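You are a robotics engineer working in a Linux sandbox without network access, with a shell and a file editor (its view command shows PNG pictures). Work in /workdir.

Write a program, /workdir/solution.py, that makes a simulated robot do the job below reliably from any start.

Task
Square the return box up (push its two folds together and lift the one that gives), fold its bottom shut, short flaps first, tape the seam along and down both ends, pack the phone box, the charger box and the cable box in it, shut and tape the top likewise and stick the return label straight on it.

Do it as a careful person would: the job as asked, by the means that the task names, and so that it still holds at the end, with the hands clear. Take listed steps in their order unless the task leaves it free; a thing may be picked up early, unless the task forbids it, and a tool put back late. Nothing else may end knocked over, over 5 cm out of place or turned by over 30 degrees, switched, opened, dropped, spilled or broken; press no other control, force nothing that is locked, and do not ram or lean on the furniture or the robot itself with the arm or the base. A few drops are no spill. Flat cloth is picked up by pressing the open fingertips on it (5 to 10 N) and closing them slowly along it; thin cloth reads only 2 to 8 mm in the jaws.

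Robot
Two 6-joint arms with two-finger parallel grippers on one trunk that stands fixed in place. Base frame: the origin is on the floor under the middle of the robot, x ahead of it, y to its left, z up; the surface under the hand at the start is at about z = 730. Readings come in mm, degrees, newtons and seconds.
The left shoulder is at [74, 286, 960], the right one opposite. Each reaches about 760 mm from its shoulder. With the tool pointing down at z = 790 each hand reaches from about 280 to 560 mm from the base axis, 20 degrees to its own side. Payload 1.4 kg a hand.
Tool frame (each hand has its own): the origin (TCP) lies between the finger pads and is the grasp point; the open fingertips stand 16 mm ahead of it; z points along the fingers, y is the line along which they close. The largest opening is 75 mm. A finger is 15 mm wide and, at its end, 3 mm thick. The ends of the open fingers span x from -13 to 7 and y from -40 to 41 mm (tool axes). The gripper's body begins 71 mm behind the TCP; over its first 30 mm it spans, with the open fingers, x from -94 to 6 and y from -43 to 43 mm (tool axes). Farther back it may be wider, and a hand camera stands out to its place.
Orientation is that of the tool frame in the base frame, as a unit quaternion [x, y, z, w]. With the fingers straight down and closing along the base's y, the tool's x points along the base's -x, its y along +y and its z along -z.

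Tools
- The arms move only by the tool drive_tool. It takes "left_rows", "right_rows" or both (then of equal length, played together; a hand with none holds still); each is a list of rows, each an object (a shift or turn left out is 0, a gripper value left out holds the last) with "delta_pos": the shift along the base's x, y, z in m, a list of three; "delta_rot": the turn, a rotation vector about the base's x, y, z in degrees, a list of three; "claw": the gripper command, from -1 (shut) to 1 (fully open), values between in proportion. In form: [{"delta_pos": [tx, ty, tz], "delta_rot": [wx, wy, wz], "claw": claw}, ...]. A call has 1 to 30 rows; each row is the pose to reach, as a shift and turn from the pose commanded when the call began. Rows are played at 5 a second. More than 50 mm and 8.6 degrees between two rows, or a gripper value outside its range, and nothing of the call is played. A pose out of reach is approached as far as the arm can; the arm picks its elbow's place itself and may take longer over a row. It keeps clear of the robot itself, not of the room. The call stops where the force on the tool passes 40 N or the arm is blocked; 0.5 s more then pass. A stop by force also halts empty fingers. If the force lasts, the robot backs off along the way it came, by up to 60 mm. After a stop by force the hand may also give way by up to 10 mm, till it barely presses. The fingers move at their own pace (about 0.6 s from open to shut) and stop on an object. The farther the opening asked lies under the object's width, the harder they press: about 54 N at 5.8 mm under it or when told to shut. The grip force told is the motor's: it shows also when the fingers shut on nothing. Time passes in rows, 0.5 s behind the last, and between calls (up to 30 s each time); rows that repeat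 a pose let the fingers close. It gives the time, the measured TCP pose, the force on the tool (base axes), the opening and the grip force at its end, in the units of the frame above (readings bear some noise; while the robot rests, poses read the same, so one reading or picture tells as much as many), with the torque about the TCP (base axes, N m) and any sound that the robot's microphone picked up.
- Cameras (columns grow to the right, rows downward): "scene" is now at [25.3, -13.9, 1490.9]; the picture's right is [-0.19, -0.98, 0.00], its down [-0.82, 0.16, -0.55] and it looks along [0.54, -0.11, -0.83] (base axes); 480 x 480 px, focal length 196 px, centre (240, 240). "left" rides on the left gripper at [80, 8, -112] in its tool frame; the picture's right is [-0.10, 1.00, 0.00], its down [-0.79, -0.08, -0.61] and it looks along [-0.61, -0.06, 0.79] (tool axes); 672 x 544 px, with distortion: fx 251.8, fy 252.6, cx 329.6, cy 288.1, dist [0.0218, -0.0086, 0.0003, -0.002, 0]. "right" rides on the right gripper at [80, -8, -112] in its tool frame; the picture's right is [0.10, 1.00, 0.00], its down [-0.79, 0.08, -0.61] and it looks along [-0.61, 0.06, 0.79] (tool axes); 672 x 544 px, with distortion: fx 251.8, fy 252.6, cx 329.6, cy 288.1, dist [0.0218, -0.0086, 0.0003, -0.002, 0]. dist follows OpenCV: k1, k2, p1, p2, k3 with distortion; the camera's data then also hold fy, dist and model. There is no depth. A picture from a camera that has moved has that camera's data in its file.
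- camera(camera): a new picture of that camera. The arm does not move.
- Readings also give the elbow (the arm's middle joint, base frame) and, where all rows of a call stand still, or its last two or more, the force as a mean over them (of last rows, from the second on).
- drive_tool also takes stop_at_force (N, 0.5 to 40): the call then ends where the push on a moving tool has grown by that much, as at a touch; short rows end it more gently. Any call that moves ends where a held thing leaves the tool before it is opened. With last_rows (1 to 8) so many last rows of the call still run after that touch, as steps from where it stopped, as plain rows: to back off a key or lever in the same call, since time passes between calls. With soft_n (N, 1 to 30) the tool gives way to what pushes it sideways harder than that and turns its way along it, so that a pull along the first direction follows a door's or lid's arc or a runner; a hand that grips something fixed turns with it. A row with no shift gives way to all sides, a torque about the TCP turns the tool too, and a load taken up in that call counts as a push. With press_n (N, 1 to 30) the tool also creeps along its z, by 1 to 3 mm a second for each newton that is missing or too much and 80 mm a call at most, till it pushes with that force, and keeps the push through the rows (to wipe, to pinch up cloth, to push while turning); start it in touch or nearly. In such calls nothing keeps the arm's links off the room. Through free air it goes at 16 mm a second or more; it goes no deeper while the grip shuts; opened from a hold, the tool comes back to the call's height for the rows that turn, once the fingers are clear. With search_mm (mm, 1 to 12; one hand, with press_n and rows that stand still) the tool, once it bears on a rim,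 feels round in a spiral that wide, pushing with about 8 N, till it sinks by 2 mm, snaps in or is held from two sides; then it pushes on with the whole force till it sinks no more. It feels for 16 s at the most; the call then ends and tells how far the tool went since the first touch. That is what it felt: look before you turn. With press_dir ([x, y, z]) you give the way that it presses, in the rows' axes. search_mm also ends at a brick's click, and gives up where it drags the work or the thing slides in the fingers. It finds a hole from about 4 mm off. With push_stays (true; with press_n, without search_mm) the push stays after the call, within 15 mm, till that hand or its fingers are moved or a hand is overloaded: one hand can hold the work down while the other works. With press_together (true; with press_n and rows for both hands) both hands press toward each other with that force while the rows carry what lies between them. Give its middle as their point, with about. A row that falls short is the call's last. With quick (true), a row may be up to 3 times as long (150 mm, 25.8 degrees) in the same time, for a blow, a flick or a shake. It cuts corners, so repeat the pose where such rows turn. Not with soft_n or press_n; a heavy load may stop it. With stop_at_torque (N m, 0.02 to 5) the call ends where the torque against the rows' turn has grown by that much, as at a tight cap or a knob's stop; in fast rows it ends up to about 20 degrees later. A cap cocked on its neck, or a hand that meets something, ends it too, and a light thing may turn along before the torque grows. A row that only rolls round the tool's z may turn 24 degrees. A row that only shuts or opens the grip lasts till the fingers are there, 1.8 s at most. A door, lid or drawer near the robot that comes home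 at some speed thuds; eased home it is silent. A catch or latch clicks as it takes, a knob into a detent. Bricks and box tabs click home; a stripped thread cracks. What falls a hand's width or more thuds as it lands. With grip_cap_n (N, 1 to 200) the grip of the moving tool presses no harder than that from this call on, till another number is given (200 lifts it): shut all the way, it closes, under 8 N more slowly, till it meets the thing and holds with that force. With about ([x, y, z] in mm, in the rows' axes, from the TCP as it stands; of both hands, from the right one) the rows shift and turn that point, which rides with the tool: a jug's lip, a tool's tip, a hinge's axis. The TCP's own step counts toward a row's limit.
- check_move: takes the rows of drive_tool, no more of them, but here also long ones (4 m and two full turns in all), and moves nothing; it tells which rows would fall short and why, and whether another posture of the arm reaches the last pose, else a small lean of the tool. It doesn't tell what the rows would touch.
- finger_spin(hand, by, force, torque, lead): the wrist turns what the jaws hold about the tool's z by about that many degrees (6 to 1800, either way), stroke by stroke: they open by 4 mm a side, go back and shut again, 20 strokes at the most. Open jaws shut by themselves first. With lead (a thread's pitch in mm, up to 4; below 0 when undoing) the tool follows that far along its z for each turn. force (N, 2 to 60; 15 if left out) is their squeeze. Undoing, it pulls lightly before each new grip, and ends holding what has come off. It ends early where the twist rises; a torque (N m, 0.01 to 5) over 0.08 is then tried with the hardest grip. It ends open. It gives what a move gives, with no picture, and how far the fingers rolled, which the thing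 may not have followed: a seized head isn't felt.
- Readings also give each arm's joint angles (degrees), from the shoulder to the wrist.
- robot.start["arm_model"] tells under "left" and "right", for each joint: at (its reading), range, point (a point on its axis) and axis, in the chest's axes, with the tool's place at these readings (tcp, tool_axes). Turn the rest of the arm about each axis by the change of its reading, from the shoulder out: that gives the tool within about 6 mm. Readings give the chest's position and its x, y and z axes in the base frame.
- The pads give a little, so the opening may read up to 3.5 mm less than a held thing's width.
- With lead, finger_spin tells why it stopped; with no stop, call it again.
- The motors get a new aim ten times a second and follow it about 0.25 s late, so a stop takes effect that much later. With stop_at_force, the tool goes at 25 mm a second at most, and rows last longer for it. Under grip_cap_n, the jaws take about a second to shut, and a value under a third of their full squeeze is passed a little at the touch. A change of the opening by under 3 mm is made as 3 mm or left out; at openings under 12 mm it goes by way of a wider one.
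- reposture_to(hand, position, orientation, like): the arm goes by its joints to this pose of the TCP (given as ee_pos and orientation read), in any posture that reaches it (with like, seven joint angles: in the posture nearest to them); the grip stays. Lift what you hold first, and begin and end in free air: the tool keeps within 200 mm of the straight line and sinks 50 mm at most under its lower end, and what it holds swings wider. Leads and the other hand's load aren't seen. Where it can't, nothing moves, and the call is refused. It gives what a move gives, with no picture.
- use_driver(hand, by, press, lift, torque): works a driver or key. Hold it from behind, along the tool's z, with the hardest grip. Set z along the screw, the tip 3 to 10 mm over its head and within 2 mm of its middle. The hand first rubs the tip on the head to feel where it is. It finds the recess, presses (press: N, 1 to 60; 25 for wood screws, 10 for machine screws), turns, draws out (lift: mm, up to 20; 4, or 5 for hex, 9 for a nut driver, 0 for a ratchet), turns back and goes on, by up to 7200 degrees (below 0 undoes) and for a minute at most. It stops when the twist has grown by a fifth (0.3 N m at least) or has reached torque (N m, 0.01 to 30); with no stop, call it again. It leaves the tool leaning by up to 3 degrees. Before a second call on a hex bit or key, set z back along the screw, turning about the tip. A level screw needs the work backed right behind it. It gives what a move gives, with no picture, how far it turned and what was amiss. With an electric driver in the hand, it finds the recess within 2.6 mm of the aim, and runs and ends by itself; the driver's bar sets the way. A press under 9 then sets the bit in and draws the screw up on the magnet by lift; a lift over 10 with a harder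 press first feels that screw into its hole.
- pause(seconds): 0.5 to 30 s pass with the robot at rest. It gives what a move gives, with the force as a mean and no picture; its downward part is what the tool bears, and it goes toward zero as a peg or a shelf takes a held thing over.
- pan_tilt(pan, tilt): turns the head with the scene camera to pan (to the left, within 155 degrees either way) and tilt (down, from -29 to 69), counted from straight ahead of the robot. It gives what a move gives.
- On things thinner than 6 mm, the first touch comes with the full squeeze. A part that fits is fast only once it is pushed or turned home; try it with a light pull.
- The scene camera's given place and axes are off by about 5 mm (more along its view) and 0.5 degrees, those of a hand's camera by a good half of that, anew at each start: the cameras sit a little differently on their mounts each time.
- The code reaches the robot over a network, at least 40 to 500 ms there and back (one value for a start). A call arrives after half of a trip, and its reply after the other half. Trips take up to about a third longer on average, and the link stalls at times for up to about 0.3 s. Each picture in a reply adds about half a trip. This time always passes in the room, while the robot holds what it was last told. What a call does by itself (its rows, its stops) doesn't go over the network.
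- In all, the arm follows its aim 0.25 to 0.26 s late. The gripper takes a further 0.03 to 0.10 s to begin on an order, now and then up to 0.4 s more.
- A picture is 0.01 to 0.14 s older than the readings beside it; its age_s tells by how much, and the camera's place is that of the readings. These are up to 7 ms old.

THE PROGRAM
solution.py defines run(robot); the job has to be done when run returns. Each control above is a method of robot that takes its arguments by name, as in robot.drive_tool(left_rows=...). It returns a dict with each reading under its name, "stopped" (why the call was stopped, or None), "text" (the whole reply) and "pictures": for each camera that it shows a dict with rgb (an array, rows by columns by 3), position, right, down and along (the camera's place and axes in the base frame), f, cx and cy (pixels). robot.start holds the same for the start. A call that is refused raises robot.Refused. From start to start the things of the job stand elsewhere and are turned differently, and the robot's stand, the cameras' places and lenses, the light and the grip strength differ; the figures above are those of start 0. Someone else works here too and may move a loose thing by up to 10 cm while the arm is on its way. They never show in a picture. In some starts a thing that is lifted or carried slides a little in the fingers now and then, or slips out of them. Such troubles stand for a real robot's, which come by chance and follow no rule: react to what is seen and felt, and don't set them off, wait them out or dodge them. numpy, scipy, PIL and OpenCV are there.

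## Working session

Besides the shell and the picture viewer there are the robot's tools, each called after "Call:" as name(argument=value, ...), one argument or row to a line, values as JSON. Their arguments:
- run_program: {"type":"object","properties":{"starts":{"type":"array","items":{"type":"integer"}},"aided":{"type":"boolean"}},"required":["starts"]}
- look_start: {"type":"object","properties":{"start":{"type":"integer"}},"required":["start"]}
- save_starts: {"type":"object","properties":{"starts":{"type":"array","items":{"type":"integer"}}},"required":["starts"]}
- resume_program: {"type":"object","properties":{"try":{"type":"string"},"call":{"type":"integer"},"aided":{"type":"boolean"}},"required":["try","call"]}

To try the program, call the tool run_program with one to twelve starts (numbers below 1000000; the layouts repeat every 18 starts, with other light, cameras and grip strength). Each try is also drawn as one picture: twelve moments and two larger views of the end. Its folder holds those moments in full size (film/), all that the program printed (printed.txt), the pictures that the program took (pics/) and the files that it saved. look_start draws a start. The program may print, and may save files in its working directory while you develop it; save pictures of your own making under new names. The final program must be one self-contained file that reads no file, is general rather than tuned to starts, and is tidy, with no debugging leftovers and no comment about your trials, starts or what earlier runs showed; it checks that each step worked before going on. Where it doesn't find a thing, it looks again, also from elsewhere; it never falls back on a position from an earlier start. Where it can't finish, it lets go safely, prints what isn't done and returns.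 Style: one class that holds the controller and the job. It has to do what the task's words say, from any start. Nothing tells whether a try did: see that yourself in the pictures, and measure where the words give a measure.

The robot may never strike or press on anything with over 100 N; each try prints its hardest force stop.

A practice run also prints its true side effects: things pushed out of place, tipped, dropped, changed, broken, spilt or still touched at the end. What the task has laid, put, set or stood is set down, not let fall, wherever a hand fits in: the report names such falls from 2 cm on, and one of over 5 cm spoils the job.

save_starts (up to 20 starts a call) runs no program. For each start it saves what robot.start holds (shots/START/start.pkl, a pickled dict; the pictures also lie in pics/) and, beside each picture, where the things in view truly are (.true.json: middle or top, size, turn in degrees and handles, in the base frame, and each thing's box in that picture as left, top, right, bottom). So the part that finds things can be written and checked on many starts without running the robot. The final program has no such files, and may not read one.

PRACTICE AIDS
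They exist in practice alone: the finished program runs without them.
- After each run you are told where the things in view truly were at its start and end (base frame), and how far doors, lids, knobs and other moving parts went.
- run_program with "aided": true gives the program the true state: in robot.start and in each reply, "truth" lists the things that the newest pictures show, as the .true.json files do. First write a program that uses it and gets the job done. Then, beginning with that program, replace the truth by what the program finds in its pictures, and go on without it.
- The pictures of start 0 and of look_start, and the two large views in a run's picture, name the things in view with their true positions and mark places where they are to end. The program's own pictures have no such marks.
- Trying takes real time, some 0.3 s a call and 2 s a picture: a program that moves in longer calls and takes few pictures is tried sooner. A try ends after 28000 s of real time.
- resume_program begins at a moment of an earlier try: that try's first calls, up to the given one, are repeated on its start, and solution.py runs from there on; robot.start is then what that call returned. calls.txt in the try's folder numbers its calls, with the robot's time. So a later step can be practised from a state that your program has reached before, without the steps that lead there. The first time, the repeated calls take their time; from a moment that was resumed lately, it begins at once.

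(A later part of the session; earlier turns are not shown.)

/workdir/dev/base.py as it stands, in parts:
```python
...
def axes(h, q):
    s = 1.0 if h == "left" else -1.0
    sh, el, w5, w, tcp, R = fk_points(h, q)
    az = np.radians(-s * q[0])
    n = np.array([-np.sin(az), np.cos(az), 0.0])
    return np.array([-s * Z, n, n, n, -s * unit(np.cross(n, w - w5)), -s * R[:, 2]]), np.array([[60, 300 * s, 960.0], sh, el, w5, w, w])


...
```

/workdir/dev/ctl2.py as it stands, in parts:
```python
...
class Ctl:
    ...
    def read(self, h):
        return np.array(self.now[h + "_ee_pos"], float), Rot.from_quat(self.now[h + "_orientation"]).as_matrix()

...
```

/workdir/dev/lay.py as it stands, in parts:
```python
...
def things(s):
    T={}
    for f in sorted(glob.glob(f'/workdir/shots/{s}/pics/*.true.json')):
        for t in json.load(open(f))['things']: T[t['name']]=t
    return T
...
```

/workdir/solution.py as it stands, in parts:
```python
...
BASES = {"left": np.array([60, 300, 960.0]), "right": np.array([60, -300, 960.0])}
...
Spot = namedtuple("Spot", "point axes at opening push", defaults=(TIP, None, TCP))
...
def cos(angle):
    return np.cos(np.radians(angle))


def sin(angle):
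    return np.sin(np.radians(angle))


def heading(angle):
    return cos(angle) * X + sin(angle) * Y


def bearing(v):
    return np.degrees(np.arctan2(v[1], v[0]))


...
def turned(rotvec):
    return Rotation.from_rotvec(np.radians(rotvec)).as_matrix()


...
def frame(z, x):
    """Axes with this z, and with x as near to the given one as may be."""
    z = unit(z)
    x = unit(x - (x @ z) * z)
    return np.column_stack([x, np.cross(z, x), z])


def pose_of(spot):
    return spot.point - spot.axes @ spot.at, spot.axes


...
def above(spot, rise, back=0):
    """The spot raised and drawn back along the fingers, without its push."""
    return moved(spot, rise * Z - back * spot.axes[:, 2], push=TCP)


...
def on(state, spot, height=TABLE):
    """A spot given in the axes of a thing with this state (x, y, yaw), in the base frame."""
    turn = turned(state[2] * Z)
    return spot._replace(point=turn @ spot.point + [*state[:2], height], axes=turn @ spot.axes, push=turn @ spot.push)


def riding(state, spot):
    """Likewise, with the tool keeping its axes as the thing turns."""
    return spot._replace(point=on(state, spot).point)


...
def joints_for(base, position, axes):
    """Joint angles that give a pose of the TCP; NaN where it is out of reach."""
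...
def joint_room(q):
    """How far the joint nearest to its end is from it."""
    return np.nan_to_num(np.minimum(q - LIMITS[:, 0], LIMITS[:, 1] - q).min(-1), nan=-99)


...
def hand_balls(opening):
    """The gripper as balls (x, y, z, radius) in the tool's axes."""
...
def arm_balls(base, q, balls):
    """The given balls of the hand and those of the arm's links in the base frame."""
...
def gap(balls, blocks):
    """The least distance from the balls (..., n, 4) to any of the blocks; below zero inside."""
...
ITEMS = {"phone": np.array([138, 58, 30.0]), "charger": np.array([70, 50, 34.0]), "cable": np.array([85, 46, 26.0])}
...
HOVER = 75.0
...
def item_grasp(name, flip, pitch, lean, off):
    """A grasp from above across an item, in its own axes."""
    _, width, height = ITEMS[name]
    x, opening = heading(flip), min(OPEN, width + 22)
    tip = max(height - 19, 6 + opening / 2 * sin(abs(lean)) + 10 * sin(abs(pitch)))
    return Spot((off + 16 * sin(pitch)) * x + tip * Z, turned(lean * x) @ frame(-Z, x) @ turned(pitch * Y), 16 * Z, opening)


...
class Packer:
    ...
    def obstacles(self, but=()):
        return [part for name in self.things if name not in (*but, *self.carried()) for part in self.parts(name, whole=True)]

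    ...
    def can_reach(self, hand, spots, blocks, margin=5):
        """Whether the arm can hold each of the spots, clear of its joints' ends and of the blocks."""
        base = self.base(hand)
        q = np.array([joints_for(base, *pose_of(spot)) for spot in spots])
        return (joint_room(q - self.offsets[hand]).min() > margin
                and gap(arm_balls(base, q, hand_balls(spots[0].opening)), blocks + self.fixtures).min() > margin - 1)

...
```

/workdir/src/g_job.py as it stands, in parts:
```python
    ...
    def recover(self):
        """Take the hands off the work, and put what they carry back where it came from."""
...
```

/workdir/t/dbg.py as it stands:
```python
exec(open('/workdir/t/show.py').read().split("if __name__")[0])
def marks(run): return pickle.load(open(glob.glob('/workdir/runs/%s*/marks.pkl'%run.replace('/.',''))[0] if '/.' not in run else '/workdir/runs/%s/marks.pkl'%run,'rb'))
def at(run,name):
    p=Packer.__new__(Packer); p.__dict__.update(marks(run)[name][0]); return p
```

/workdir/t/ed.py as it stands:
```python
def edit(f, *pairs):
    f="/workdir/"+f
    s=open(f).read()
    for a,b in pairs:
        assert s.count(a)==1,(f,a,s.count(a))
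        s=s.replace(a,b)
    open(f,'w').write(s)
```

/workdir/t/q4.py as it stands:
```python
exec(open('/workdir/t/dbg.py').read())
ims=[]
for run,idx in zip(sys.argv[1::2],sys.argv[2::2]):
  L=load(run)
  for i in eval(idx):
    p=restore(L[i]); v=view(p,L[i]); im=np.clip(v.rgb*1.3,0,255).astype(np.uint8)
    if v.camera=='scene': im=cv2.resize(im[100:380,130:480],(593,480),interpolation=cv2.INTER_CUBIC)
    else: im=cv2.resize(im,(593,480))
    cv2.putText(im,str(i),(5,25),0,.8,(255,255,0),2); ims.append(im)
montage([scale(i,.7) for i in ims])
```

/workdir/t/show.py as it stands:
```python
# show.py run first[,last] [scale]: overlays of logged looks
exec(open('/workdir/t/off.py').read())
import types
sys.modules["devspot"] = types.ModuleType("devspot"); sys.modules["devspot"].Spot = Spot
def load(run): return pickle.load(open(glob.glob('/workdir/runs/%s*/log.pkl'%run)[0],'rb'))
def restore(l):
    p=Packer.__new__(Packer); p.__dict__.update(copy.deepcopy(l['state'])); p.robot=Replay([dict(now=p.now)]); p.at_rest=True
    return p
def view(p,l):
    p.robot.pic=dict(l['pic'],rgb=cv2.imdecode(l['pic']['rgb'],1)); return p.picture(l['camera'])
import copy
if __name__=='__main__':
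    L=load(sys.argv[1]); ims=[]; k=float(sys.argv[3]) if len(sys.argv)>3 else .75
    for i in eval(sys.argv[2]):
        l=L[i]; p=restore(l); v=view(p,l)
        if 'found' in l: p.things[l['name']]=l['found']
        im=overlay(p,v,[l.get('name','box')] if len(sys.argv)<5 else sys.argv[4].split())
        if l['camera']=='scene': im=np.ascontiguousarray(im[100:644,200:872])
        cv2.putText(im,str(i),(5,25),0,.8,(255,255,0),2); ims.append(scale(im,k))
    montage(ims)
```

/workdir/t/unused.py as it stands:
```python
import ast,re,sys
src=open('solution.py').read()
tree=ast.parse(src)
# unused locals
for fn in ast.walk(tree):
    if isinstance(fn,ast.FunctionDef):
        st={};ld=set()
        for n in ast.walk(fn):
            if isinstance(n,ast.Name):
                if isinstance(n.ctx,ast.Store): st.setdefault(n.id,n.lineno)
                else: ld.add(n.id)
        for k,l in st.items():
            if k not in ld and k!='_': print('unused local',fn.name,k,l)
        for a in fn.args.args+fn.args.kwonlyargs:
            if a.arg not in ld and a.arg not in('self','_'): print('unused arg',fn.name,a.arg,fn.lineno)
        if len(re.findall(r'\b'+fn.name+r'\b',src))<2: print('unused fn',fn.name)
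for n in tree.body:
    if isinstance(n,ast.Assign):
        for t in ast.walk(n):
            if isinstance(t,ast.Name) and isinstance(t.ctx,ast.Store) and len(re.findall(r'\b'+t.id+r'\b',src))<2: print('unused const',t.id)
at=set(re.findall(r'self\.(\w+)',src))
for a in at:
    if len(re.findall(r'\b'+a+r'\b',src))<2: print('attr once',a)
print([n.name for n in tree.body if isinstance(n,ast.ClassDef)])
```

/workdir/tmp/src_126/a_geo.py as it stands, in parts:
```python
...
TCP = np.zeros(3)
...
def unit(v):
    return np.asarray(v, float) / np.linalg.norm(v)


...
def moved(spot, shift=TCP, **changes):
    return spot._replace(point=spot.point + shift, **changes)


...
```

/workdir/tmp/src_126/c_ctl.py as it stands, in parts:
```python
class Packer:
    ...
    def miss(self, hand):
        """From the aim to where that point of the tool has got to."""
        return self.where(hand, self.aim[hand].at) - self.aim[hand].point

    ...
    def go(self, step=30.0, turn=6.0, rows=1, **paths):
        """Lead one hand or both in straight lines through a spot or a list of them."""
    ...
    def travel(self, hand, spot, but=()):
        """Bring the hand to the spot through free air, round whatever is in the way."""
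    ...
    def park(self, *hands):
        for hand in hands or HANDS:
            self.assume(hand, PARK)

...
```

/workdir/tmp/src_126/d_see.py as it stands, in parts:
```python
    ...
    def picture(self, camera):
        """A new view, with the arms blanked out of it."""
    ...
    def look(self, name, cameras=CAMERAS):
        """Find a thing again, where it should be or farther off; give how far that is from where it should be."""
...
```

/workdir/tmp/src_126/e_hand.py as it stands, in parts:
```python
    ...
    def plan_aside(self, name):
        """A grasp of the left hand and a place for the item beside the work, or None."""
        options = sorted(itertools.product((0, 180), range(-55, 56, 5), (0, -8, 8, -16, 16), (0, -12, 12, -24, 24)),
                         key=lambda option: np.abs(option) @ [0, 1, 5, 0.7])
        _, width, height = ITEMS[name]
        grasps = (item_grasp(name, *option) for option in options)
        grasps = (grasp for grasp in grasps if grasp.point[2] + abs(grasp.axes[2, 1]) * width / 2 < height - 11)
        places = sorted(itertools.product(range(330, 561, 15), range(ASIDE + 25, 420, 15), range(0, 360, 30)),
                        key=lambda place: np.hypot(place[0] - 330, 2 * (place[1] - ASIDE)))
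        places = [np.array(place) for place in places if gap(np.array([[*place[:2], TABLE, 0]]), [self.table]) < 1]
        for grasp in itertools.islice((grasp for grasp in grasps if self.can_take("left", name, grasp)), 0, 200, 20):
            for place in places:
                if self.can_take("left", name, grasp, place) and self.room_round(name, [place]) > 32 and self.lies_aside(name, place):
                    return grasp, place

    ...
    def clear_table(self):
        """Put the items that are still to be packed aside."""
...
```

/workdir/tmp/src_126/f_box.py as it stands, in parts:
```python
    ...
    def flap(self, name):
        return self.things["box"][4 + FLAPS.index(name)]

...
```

```bash
cd /workdir && grep -n "^GRIPS\|^HOVER\|^LIMITS" solution.py | cut -c1-200; cat > t/q12.py <<'EOF'
exec(open('/workdir/t/dbg.py').read())
p=at('127_start1054/.','square_up1')
name='cable'; _,width,height=ITEMS[name]
blocks=p.obstacles(but=[name])+p.fixtures
base=p.base('left')
for x in (712,719,726,735,750):
    st=np.array([x,57.7,-21.7]); res=[]
    for o in itertools.product((0,180),range(-70,71,5),(0,-8,8,-16,16),(0,-12,12,-24,24,-32,32)):
        g=item_grasp(name,*o); spot=on(st,g)
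        ok=g.point[2]+abs(g.axes[2,1])*width/2<height-11
        q=np.array([joints_for(base,*pose_of(s)) for s in (spot,above(spot,HOVER))])
        if np.isnan(q).any(): continue
        jr=joint_room(q-p.offsets['left']).min(); gp=gap(arm_balls(base,q,hand_balls(spot.opening)),blocks).min()
        res.append((min(jr,gp+1),jr,gp,o,ok,q[0].round()))
    res.sort(key=lambda r:-r[0])
    print(x)
    for cond,lab in ((lambda r:r[4] and abs(r[3][3])<30 and abs(r[3][1])<56,'now'),(lambda r:r[4],'more'),(lambda r:True,'any')):
        for r in [r for r in res if cond(r)][:2]: print('  ',lab,'%.1f %.1f %.1f'%r[:3],*r[3:])
EOF
python3 t/q12.py
```

```text
26:LIMITS = np.array([[-148, 173], [-88, 118], [20, 175], [-88, 88], [2, 178], [-118, 118]], float)
256:GRIPS = {"phone": (58, 20, 2.0, 15 * Z), "charger": (49.5, 20, 0.8, 17 * Z), "cable": (45.5, 20, 0.6, 13 * Z), "gun": (22, 200, 5.0, np.array([10, -5, 29.0]))}
260:HOVER = 75.0
712
   now 9.1 9.1 9.1 (180, -50, 0, 24) True [20. 84. 32. 14. 89. -1.]
   now 1.4 27.1 0.4 (180, -55, 0, 24) True [20. 78. 47. -0. 88. -1.]
   more 10.1 19.3 9.1 (180, -50, 0, 32) True [20. 80. 41. 10. 89. -1.]
   more 9.1 9.1 9.1 (180, -50, 0, 24) True [20. 84. 32. 14. 89. -1.]
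   any 10.1 19.3 9.1 (180, -50, 0, 32) True [20. 80. 41. 10. 89. -1.]
   any 9.7 17.8 8.7 (180, -50, 8, 32) False [18. 80. 40. 11. 82.  4.]
719
   now 1.4 21.5 0.4 (180, -55, 0, 24) True [20. 81. 41.  3. 88. -1.]
   now 1.4 5.7 0.4 (180, -55, 0, 12) True [20. 89. 25. 11. 88. -1.]
   more 10.1 11.3 9.1 (180, -50, 0, 32) True [20. 83. 34. 13. 88. -1.]
   more 1.4 21.5 0.4 (180, -55, 0, 24) True [20. 81. 41.  3. 88. -1.]
   any 10.1 11.3 9.1 (180, -50, 0, 32) True [20. 83. 34. 13. 88. -1.]
   any 9.7 11.9 8.7 (180, -50, -8, 32) False [22. 82. 35. 13. 95. -6.]
726
   now 1.4 14.4 0.4 (180, -55, 0, 24) True [19. 85. 34.  7. 88. -1.]
   now -59.6 -59.6 4.3 (0, 35, 0, -24) True [ 19.  83.  36.  25.  89. 178.]
   more 1.4 14.4 0.4 (180, -55, 0, 24) True [19. 85. 34.  7. 88. -1.]
   more 1.4 22.8 0.4 (180, -55, 0, 32) True [19. 81. 42.  2. 88. -1.]
   any 9.6 20.2 8.6 (180, -55, 16, 32) False [15. 81. 40.  3. 76. 10.]
   any 9.6 23.7 8.6 (180, -55, -16, 32) False [ 23.  80.  43.   1. 100. -12.]
735
   now -59.4 -59.4 4.3 (0, 35, 0, -24) True [ 19.  90.  23.  32.  88. 178.]
   now -59.5 -59.5 4.1 (0, 40, 0, -24) True [ 19.  83.  41.  16.  88. 178.]
   more 1.4 13.7 0.4 (180, -55, 0, 32) True [19. 85. 33.  7. 88. -2.]
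   more -12.0 -1.0 -13.0 (180, -60, 0, 12) True [19. 94. 18.  8. 88. -1.]
   any 9.6 15.4 8.6 (180, -55, -16, 32) False [ 23.  84.  35.   5. 100. -13.]
   any 9.4 9.4 8.6 (180, -55, 16, 32) False [15. 86. 29.  9. 76.  9.]
750
   now -59.1 -59.1 4.1 (0, 40, 0, -24) True [ 18.  95.  17.  29.  88. 177.]
   now -59.3 -59.3 0.3 (0, 45, 0, -24) True [ 18.  87.  37.  11.  88. 178.]
   more -12.0 12.0 -13.0 (180, -60, 0, 32) True [18. 88. 31.  1. 87. -2.]
   more -59.1 -59.1 4.1 (0, 40, 0, -32) True [ 18.  86.  34.  20.  88. 177.]
   any -2.3 14.6 -3.3 (180, -60, -16, 32) False [ 22.  86.  34.  -1.  98. -14.]
   any -2.3 8.1 -3.3 (180, -60, 16, 32) False [15. 89. 28.  3. 76. 11.]
```

```bash
cd /workdir && cat > t/e1.py <<'EOF'
from ed import edit
edit('src/e_hand.py',
 ("""        options = sorted(itertools.product((0, 180), range(-55, 56, 5), (0, -8, 8, -16, 16), (0, -12, 12, -24, 24)),
                         key=lambda option: np.abs(option) @ [0, 1, 5, 0.7])
        _, width, height = ITEMS[name]
""","""        length, width, height = ITEMS[name]
        options = sorted(itertools.product((0, 180), range(-55, 56, 5), (0, -8, 8, -16, 16), (0, -12, 12, -24, 24)),
                         key=lambda option: np.abs(option) @ [0, 1, 5, 0.7])
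        options += [(180, -pitch, 0, min(34, length / 2 - 8)) for pitch in (45, 50, 52)]    # by its near end, at arm's length
"""))
EOF
PYTHONPATH=t python3 t/e1.py; cat > t/q12.py <<'EOF'
exec(open('/workdir/t/dbg.py').read())
p=at('127_start1054/.','square_up1')
name='cable'
for yaw in (-21.7,158.3):
  for x in (712,719,726,730,735):
    p.things[name]=np.array([x,57.7,yaw]); r=p.plan_aside(name)
    print(yaw,x,r and (r[0].point.round(),r[1]))
p.things[name]=np.array([717,56,-22.]); blocks=p.obstacles(but=[name])
way=np.linspace(p.things[name],p.things[name]+[-50,20,0],9); out=heading(bearing(way[4,:2]-BASES['left'][:2]))
ok=[]
for t in itertools.product((40,50,56,64,72),(0,-20,20,-40,40),(0,-45,45,-90,90)):
    lean,aside,roll=t
    touch=Spot(26*Z,turned(aside*out)@frame(sin(lean)*out-cos(lean)*Z,-out)@turned(roll*Z),opening=0)
    touch=touch._replace(axes=touch.axes)
    if p.can_reach('left',[above(riding(s,touch),r) for s in way[::4] for r in (0,60)],blocks): ok.append(t)
print(ok)
EOF
./mk s1; python3 t/q12.py; sed -n '/^def riding/,/^def /p' solution.py | head -5
```

```text
2070 solution.py
-21.7 712 (array([-12.,   0.,  14.]), array([540, 225, 270]))
-21.7 719 (array([-22.,   0.,  14.]), array([540, 225, 270]))
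-21.7 726 (array([-21.,   0.,  14.]), array([540, 225, 270]))
-21.7 730 (array([-21.,   0.,  14.]), array([540, 225, 270]))
-21.7 735 None
158.3 712 (array([12.,  0., 14.]), array([540, 225,  90]))
158.3 719 None
158.3 726 None
158.3 730 None
158.3 735 None
[(50, 0, -90), (50, 0, 90), (50, -20, -90), (50, -20, 90), (50, -40, 90), (56, 0, 0), (56, 0, -45), (56, 0, 45), (56, 0, -90), (56, 0, 90), (56, -20, 0), (56, -20, -45), (56, -20, 45), (56, -20, -90), (56, -20, 90), (56, 20, 0), (56, 20, -45), (56, -40, 0), (56, -40, -45), (56, -40, 90), (64, 0, -45), (64, 0, 45), (64, 0, -90), (64, 0, 90), (64, -20, -45), (64, -20, 90), (64, 20, -90), (64, -40, -45), (72, 0, -90), (72, 0, 90), (72, -20, -45), (72, -20, 90), (72, 20, -90), (72, -40, -45)]
def riding(state, spot):
    """Likewise, with the tool keeping its axes as the thing turns."""
    return spot._replace(point=on(state, spot).point)
```

```bash
cd /workdir && cat > t/e1.py <<'EOF'
from ed import edit
edit('src/e_hand.py',
 ("[(180, -pitch, 0, min(34, length / 2 - 8)) for pitch in (45, 50, 52)]","[(flip, -pitch, 0, min(34, length / 2 - 8)) for flip in (0, 180) for pitch in (45, 50, 52)]"))
EOF
PYTHONPATH=t python3 t/e1.py; cat > t/s7.py <<'EOF'
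RESUME, LOUD, RETRY, PEEK, STOP = ("127_start1054", "square_up1"), True, 8, (), None
def script(p):
    name = "cable"
    def where():
        p.picture("scene"); t = p.robot.T.get("cable box"); return t and (t["centre"], t["yaw"])
    for (lean, aside, roll), press, lift in (((56, 0, 0), 3, 8), ((50, 0, 90), 3, 2), ((56, 0, 45), 3, 7), ((50, 0, -90), 3, 2)):
        try:
            st = p.things[name][:3].copy()
            way = np.linspace(st, st + [-45, 18, 0], 5); out = heading(bearing(way[2, :2] - BASES["left"][:2]))
            touch = Spot((26 + lift) * Z, turned(aside * out) @ frame(sin(lean) * out - cos(lean) * Z, -out) @ turned(roll * Z), opening=0)
            tip = lambda s, rise=0, push=TCP: moved(riding(s, touch), rise * Z, push=push)
            p.travel("left", tip(way[0], 60)); p.look(name, ["scene", "left"]); print("VAR", lean, aside, roll, where())
            way += p.things[name][:3] - way[0]
            F = lambda: print("   F", p.now["left_contact_force"], "miss", p.miss("left").round())
            p.go(step=20, left=tip(way[0], 4)); F()
            p.go(rows=4, left=tip(way[0], 0, -press * Z)); F(); p.picture("left")
            d = unit(way[1] - way[0])
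            p.go(step=7, left=[tip(s, 0, 1.6 * d - press * Z) for s in way[1:]]); F(); p.picture("left")
            p.go(rows=3, left=tip(way[-1], 2)); p.go(left=tip(way[-1], 60))
            p.look(name, ["scene", "left"]); print("  after", where())
            if p.things[name][0] < 700:
                back = np.linspace(p.things[name][:3], np.r_[716, 57, p.things[name][2]], 5)
                p.go(left=tip(back[0], 60)); p.go(step=20, left=tip(back[0], 4)); p.go(rows=4, left=tip(back[0], 0, -press * Z))
                p.go(step=7, left=[tip(s, 0, -1.6 * d - press * Z) for s in back[1:]]); F()
                p.go(rows=3, left=tip(back[-1], 2)); p.go(left=tip(back[-1], 60))
                p.things[name][:3] = back[-1]
                p.look(name, ["scene", "left"]); print("  back", where())
        except RuntimeError as e:
            print("ERR", e); p.recover(); p.park("left")
    p.park("left")
    print("now", p.things[name])
    p.things[name][0] += 5
    p.clear_table(); print("aside", where())
EOF
./mk s7; python3 t/q12.py | head -10
```

```text
2099 solution.py
-21.7 712 (array([-12.,   0.,  14.]), array([540, 225, 270]))
-21.7 719 (array([-22.,   0.,  14.]), array([540, 225, 270]))
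-21.7 726 (array([-21.,   0.,  14.]), array([540, 225, 270]))
-21.7 730 (array([-21.,   0.,  14.]), array([540, 225, 270]))
-21.7 735 None
158.3 712 (array([12.,  0., 14.]), array([540, 225,  90]))
158.3 719 (array([22.,  0., 14.]), array([540, 225,  90]))
158.3 726 (array([21.,  0., 14.]), array([540, 225,  90]))
158.3 730 (array([21.,  0., 14.]), array([540, 225,  90]))
158.3 735 None
```

Call:
resume_program(
  try="127_start1054",
  call=120,
  aided=true,
)

```text
start 1054: the program ran to its end; ended at 301 s after 88 calls; force stops 0; side effects: none; picture: runs/128_start1054/film.png
truly, at the start (base frame, mm): return box middle [386.0, -276.0, 732.0], turned -122.0 degrees; phone box middle [496.0, 140.0, 745.0], turned -58.0 degrees; return box inside top [352.0, -255.0, 803.0], turned -122.0 degrees; charger box middle [420.0, -50.0, 747.0], turned -134.0 degrees; cable box middle [717.0, 56.0, 743.0], turned 158.0 degrees; return label middle [626.0, -78.0, 805.0], turned -107.0 degrees; return box front bottom flap middle [317.0, -233.0, 732.0], turned to 0.0 degrees (shut 90.0, open 0.0); return box left bottom flap middle [333.0, -213.0, 738.0], turned to 0.0 degrees (shut 90.0, open 0.0); return box back bottom flap middle [242.0, -351.0, 741.0], turned to 0.0 degrees (shut 90.0, open 0.0); return box left wall middle [399.0, -254.0, 738.0], turned to 2.0 degrees (shut 90.0, open 0.0); return box back wall middle [311.0, -394.0, 741.0], turned to 178.0 degrees (shut 90.0, open 0.0); return box left top flap middle [465.0, -295.0, 738.0], turned to 0.0 degrees (shut 90.0, open 0.0); return box front top flap middle [455.0, -319.0, 732.0], turned to 0.0 degrees (shut 90.0, open 0.0); return box back top flap middle [380.0, -437.0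, 741.0], turned to 0.0 degrees (shut 90.0, open 0.0)
truly, at the end (base frame, mm): return box middle [386.0, -276.0, 732.0], turned -122.0 degrees; phone box middle [329.0, 208.0, 745.0], turned 0.0 degrees; return box inside top [352.0, -255.0, 803.0], turned -122.0 degrees; charger box middle [452.0, 214.0, 747.0], turned 89.0 degrees; cable box middle [539.0, 227.0, 743.0], turned 89.0 degrees; return label middle [626.0, -78.0, 805.0], turned -107.0 degrees; return box back top flap middle [380.0, -437.0, 741.0], turned to 0.0 degrees (shut 90.0, open 0.0); return box back wall middle [311.0, -394.0, 741.0], turned to 178.0 degrees (shut 90.0, open 0.0); return box back bottom flap middle [242.0, -351.0, 741.0], turned to 0.0 degrees (shut 90.0, open 0.0); return box front top flap middle [455.0, -319.0, 732.0], turned to 0.0 degrees (shut 90.0, open 0.0); return box left top flap middle [465.0, -295.0, 738.0], turned to 0.0 degrees (shut 90.0, open 0.0); return box left wall middle [399.0, -254.0, 738.0], turned to 2.0 degrees (shut 90.0, open 0.0); return box front bottom flap middle [317.0, -233.0, 732.0], turned to 0.0 degrees (shut 90.0, open 0.0); return box left bottom flap middle [333.0, -213.0, 738.0], turned to 0.0 degrees (shut 90.0, open 0.0); label feeder middle [651.0, -86.0, 767.0], turned -107.0 degrees; red tape gun middle [558.0, -683.0, 759.0], turned -5.0 degrees
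truly, parts that move: return box front bottom flap turns from 90 (shut) to 0 (open) degrees: 0 at the start, 0 to 0 on the way, 0 at the end; return box left bottom flap turns from 90 (shut) to 0 (open) degrees: 0 at the start, 0 to 0 on the way, 0 at the end; return box back bottom flap turns from 90 (shut) to 0 (open) degrees: 0 at the start, 0 to 0 on the way, 0 at the end; return box left wall turns from 90 (shut) to 0 (open) degrees: 2 at the start, 2 to 2 on the way, 2 at the end; return box back wall turns from 90 (shut) to 0 (open) degrees: 178 at the start, 178 to 178 on the way, 178 at the end; return box left top flap turns from 90 (shut) to 0 (open) degrees: 0 at the start, 0 to 0 on the way, 0 at the end; return box front top flap turns from 90 (shut) to 0 (open) degrees: 0 at the start, 0 to 0 on the way, 0 at the end; return box back top flap turns from 90 (shut) to 0 (open) degrees: 0 at the start, 0 to 0 on the way, 0 at the end
look#0 cable  717 56 -22 | err 5 -3 0 | exp 2 2 0 | 0.97 80
VAR 56 0 0 ([712.0, 59.0, 743.0], 158.0)
   F [-0.6, 0.5, 1.0] miss [1. 0. 5.]
   F [3.5, -0.6, 2.1] miss [-0.  1.  2.]
   F [-0.4, 0.1, 1.5] miss [-16.   6. -23.]
look#5 cable  716 57 -22 | err 4 -2 0 | exp 1 -1 0 | 0.98 64
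  after ([712.0, 59.0, 743.0], 158.0)
look#8 cable  714 57 -22 | err 2 -2 0 | exp 2 0 0 | 1.00 67
VAR 50 0 90 ([712.0, 59.0, 743.0], 158.0)
   F [-3.0, 1.8, 2.1] miss [-0. -0.  2.]
   F [-4.9, 2.2, 4.6] miss [-1.  2. -0.]
   F [3.6, -0.2, 0.9] miss [-15.   9. -22.]
look#13 cable  713 59 -23 | err 1 0 -1 | exp 1 -2 1 | 0.24 54
  after ([712.0, 59.0, 743.0], 158.0)
look#16 cable  716 59 -22 | err 4 0 0 | exp -3 0 -2 | 1.00 72
VAR 56 0 45 ([712.0, 59.0, 743.0], 158.0)
   F [-2.4, -0.1, 0.9] miss [-2. -0.  1.]
   F [-2.7, 1.0, 5.1] miss [-2. -0.  1.]
   F [-1.8, -0.6, 3.1] miss [-14.   7. -24.]
look#21 cable  714 59 -22 | err 2 0 0 | exp 2 0 1 | 0.96 52
  after ([712.0, 59.0, 743.0], 158.0)
look#24 cable  717 61 -22 | err 5 2 0 | exp -3 -2 -1 | 1.00 72
VAR 50 0 -90 ([712.0, 59.0, 743.0], 158.0)
   F [-0.5, -0.9, 0.9] miss [-1.  1.  3.]
   F [-1.2, -0.4, 3.6] miss [-2.  0.  1.]
   F [1.4, -1.6, 0.9] miss [-11.   0. -15.]
look#29 cable  716 59 -22 | err 4 0 0 | exp 1 1 0 | 1.00 58
  after ([712.0, 59.0, 743.0], 158.0)
now [715.8  59.4 -21.6]
look#32 cable  718 57 -21 | err 6 -2 1 | exp 3 2 0 | 1.00 58
look#33 cable  540 227 269 | err 1 0 0 | exp 0 -2 1 | 1.00 58
aside ([539.0, 227.0, 743.0], 89.0)
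end 208 t301 cpu 5 pics 35 20:07:20 20:16:06
```

```bash
cd /workdir && awk '/@ crease0/,/@ seal0/' runs/127_start1047/full.txt | cut -c1-135; sed -n '/    def bring_box/,/    def square_up/p' src/f_box.py | head -50; sed -n '/    def pinch/,/    def unpinch/p' src/f_box.py; sed -n '/    def fold_long/,/leaning = /p' src/f_box.py
```

```text
199 @ crease0 t343 19:24:50
201 look#44 box  479 -197 -63 76 1 2 3 3 | err ? ? ? ? ? ? ? ? | exp -1 -2 0 | 1.00 70
208    short l[-1 0 1] w2.6 r[6 0 1] w0.0
214 look#45 box  471 -181 -63 92 1 54 2 -1 | err ? ? ? ? ? ? ? ? | exp 2 -3 0 | 0.94 340
220 look#48 box  472 -180 -63 91 -3 53 -2 2 | err ? ? ? ? ? ? ? ? | exp -1 -2 0 | 0.99 74
227    short l[-7 -2 -10] w0.0 r[1 0 -1] w2.6
234    held l[2 -1 -1] w0.0 r[2 -2 -4] w75.0
237    pinched l[-1 3 0] w2.6 r[2 -4 -5] w74.8
238    long l[5 -1 29] w9.0 r[8 2 -6] w74.6
255    review 0.95 s 90 102 93 13 -4; 0.93 s 91 74 79 16 -5; l[0 0 1] w24.6 r[1 0 2] w75.0
255 @ crease1 t468 19:28:17
257 look#53 box  464 -173 -66 89 102 93 13 -4 | err ? ? ? ? ? ? ? ? | exp -2 -2 -1 | 1.00 36
277    review 0.94 s 91 105 92 15 -6; 0.92 s 91 80 79 16 -6; l[-1 0 1] w22.0 r[1 0 3] w75.0
277 @ crease2 t512 19:29:10
279 look#58 box  482 -194 -64 91 105 92 15 -6 | err ? ? ? ? ? ? ? ? | exp -2 -2 0 | 1.00 28
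299    review 0.94 s 91 103 91 16 -5; 0.90 s 91 54 52 15 -5; l[-1 1 0] w22.0 r[2 0 2] w75.0
299 @ crease3 t556 19:30:00
301 look#63 box  501 -217 -60 91 103 91 13 -2 | err ? ? ? ? ? ? ? ? | exp -3 -2 -1 | 0.91 56
308    short l[-8 1 -12] w0.0 r[-3 -2 -1] w2.6
315    held l[2 1 -2] w0.0 r[2 -4 -9] w75.0
318    pinched l[0 1 3] w2.6 r[2 -5 -10] w75.0
319    long l[1 0 13] w3.1 r[0 -3 -9] w74.8
327 look#64 box  480 -196 -64 90 84 85 38 -4 | err ? ? ? ? ? ? ? ? | exp 0 -16 0 | 0.93 300
332 look#67 box  480 -195 -62 89 84 86 36 -1 | err ? ? ? ? ? ? ? ? | exp 0 -1 -1 | 0.95 104
336    pinched l[0 1 2] w2.6 r[1 0 -1] w75.0
337    long l[1 0 3] w2.6 r[1 0 -1] w75.0
345 look#68 box  430 -152 -50 90 84 83 36 42 | err ? ? ? ? ? ? ? ? | exp -6 0 1 | 0.93 318
349 @ seal0 t668 19:32:53
    def bring_box(self, goal, slack=(24, 6)):
        """Bring the box to within the slack (mm, degrees) of a goal, and closer for a step that keeps failing."""
        if self.sealed or self.stance == "lying":
            return self.slide("box", goal, (slack[0] * self.latitude, 180))
        for share in (self.latitude, 1, 1, 1):
            if near(self.things["box"], goal, np.multiply(slack, share)):
                return
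            self.draw_box(goal)
        raise RuntimeError("the box does not come to its place")

    def draw_box(self, goal):
        """Draw the open box toward the goal by one of its long flaps."""
        start = self.things["box"][:3].copy()
        from_above = Spot(np.array([-45, -77, 58.0]), frame(0.9 * X + 0.2 * Y - Z, -X), TCP, 45)
        grasps = [from_above] * int(self.flap("near") < LEANING) + [long_spot(1, self.flap("far")), long_spot(-1, self.flap("near"))]
        for part, grasp in itertools.product((1, 0.5), grasps):
            way = start + np.outer(np.linspace(0, part, 20), np.r_[goal[:2] - start[:2], wrap(goal[2] - start[2])])
            if self.can_reach("left", [self.rim(above(grasp, 0, back), state) for state in way[::19] for back in (0, 55)], self.obstacles(but=["box"])):
                break
        else:
            raise RuntimeError("the box is out of reach")
        self.approach(left=self.rim(above(grasp, 10, 55)))
        self.pinch("left", self.rim(grasp))
        self.go(step=12, turn=3, left=[self.rim(grasp._replace(opening=0), state) for state in way[1:]])
        self.things["box"][:3] = way[-1]
        self.unpinch("left", 0, 55)
        self.see_box()

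    def square_up(self):
    def pinch(self, hand, spot):
        """Close the fingers on a flap."""
        self.go(step=20, **{hand: spot})
        if not 1 < self.grip(hand, 0) < 8:
            raise RuntimeError("the fingers missed the flap")

    def unpinch(self, hand, rise=25, back=60):
    def fold_long(self, side, goal):
        """Pinch a long flap (-1 near, 1 far) at its left end, overbend it, and draw the box by it to the goal."""
        name = "near" if side < 0 else "far"
        ready = self.rim(above(long_spot(side, self.flap(name)), 0, 55))
        self.travel("left", ready) if side < 0 else self.approach(left=ready)
        self.pinch("left", self.rim(long_spot(side, self.flap(name))))
        self.note("pinched")
        self.go(left=[self.rim(long_spot(side, angle)._replace(opening=0, push=-3 * Z)) for angle in np.linspace(self.flap(name), 76, 17)[1:]])
        self.note("long")
        if np.linalg.norm(self.miss("left")) > 20:
            self.go(rows=6, left=self.rim(long_spot(side, self.flap(name))._replace(opening=0)))
            raise RuntimeError(f"the {name} flap does not fold in")
        self.set_flaps(**{name: 76})
        if side < 0:
            self.shift("right", 100 * Z, step=25)
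            self.watch("right")
        else:
            self.go(rows=15, left=self.aim["left"])
        leaning = [long_spot(side, angle)._replace(opening=0) for angle in np.linspace(76, 42, 6)[1:]]
```

```bash
cd /workdir && sed -n '/^def long_spot/,/^$/p' solution.py; grep -n "^LEANING\|^FOLDING\|^TRIES\|LEANING =" solution.py; sed -n '/    def approach/,/^$/p' solution.py; python3 t/q4.py 127_start1047 '(50,51,53,55,56,60)'
```

```text
def long_spot(side, angle):
    """Fingers round the left end of a long flap (-1 near, 1 far), from the middle of the box's rim."""
    along = cos(angle) * Z - side * sin(angle) * Y
    return Spot(72 * side * Y - 89 * X + 4 * Z + 54 * along, frame(cos(18) * X - sin(18) * along, -along), TCP, 45)

252:LEANING = 25         # a flap that stays in by more than this is creased
254:TRIES = 7
264:FOLDING, TAPING = np.array([480, -212, -64.0]), np.array([424, -152, -49.0])
    def approach(self, **spots):
        """Bring the hands to spots by the box."""
        for hand, spot in spots.items():
            self.travel(hand, spot)
        self.confirm_box()
```

View /workdir/tmp/a.png

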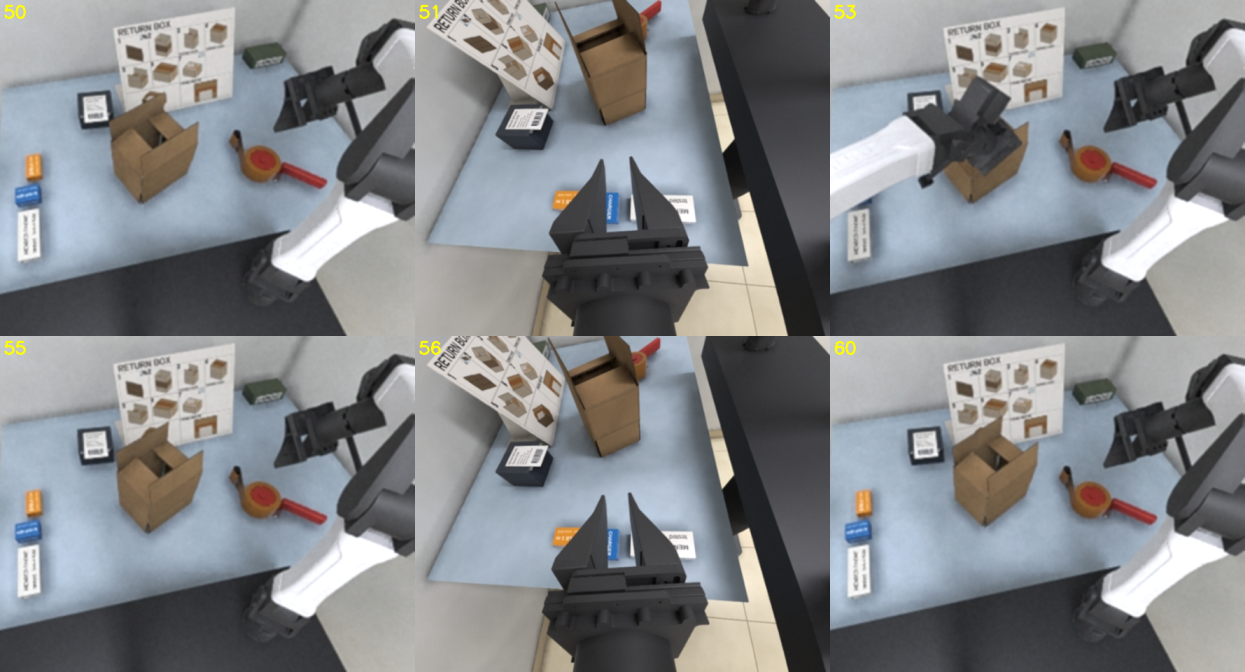

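```bash
cd /workdir && cat > t/e1.py <<'EOF'
from ed import edit
edit('src/f_box.py',
 ("from_above = Spot(np.array([-45, -77, 58.0]), frame(","from_above = Spot(np.array([-45, 58 * sin(self.flap(\"near\")) - 77, 58]), frame("))
EOF
PYTHONPATH=t python3 t/e1.py; ./mk s1; timeout 200 python3 t/dry.py '(10,3)' '[1]' 2>&1 | tail -8 | cut -c1-400; ./mk; python3 t/unused.py; diff tmp/solution_126.py solution.py; grep -c "pickle\|self.note" solution.py
```

```text
2070 solution.py
Traceback (most recent call last):
  File "/workdir/t/dry.py", line 2, in <module>
    exec(open('off.py').read())
         ~~~~^^^^^^^^^^
FileNotFoundError: [Errno 2] No such file or directory: 'off.py'
1891 solution.py
unused fn run
unused fn __init__
unused local seek row 835
['Packer']
1171a1172
>         length, width, height = ITEMS[name]
1174c1175
<         _, width, height = ITEMS[name]
---
>         options += [(flip, -pitch, 0, min(34, length / 2 - 8)) for flip in (0, 180) for pitch in (45, 50, 52)]    # by its near end, at arm's length
1336c1337
<         from_above = Spot(np.array([-45, -77, 58.0]), frame(0.9 * X + 0.2 * Y - Z, -X), TCP, 45)
---
>         from_above = Spot(np.array([-45, 58 * sin(self.flap("near")) - 77, 58]), frame(0.9 * X + 0.2 * Y - Z, -X), TCP, 45)
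1807c1808
<         tries, trouble = Counter(), None
---
>         tries = Counter()
1813a1815
>                 print(f"Could not {what} at try {tries[what]}: {trouble}.")
1820c1822
<             print(f"Not done: {'; '.join(what for what, _ in self.undone())}.", f"Last trouble: {trouble}." * bool(trouble))
---
>             print(f"Not done: {'; '.join(what for what, _ in self.undone())}.")
0
```

```bash
cd /workdir && ./mk s1 >/dev/null; (cd t; timeout 300 python3 dry.py '(10,3,13,15)' '[1]' 2>&1 | tail -8 | cut -c1-300); ./mk; grep -c "pickle\|self.note" solution.py; cp -r src tmp/src_129; cp solution.py tmp/solution_129.py
```

```text
('__init__/__init__/crease/crease_right', 'arms') 4 of 4 [(13, [487, -233, -67]), (18, [476, -230, -62]), (21, [465, -217, -68])]
('__init__/__init__/crease/crease_right/press_short', 'arms') 4 of 4 [(9, [500, -219, -59]), (10, [487, -233, -67]), (14, [492, -228, -59])]
('__init__/__init__/crease/fold_long', 'arms') 4 of 4 [(6, [500, -219, -59]), (10, [465, -217, -68]), (11, [499, -214, -68])]
('__init__/__init__/crease/fold_long/pinch', 'arms') 4 of 4 [(5, [484, -225, -67]), (14, [499, -214, -68]), (24, [500, -219, -59])]
('__init__/__init__/pack', 'l room') 1 of 4 [(0, [365, -5, -116])]
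('__init__/__init__/pack/travel', 'l room') 1 of 4 [(0, [365, -5, -116])]
('__init__/__init__/seal/tape/roll', 'r trunk') 1 of 4 [(1, [417, -161, -51])]
('__init__/__init__/stand_up', 'r trunk') 1 of 4 [(1, [397, -43, -84])]
1891 solution.py
0
```

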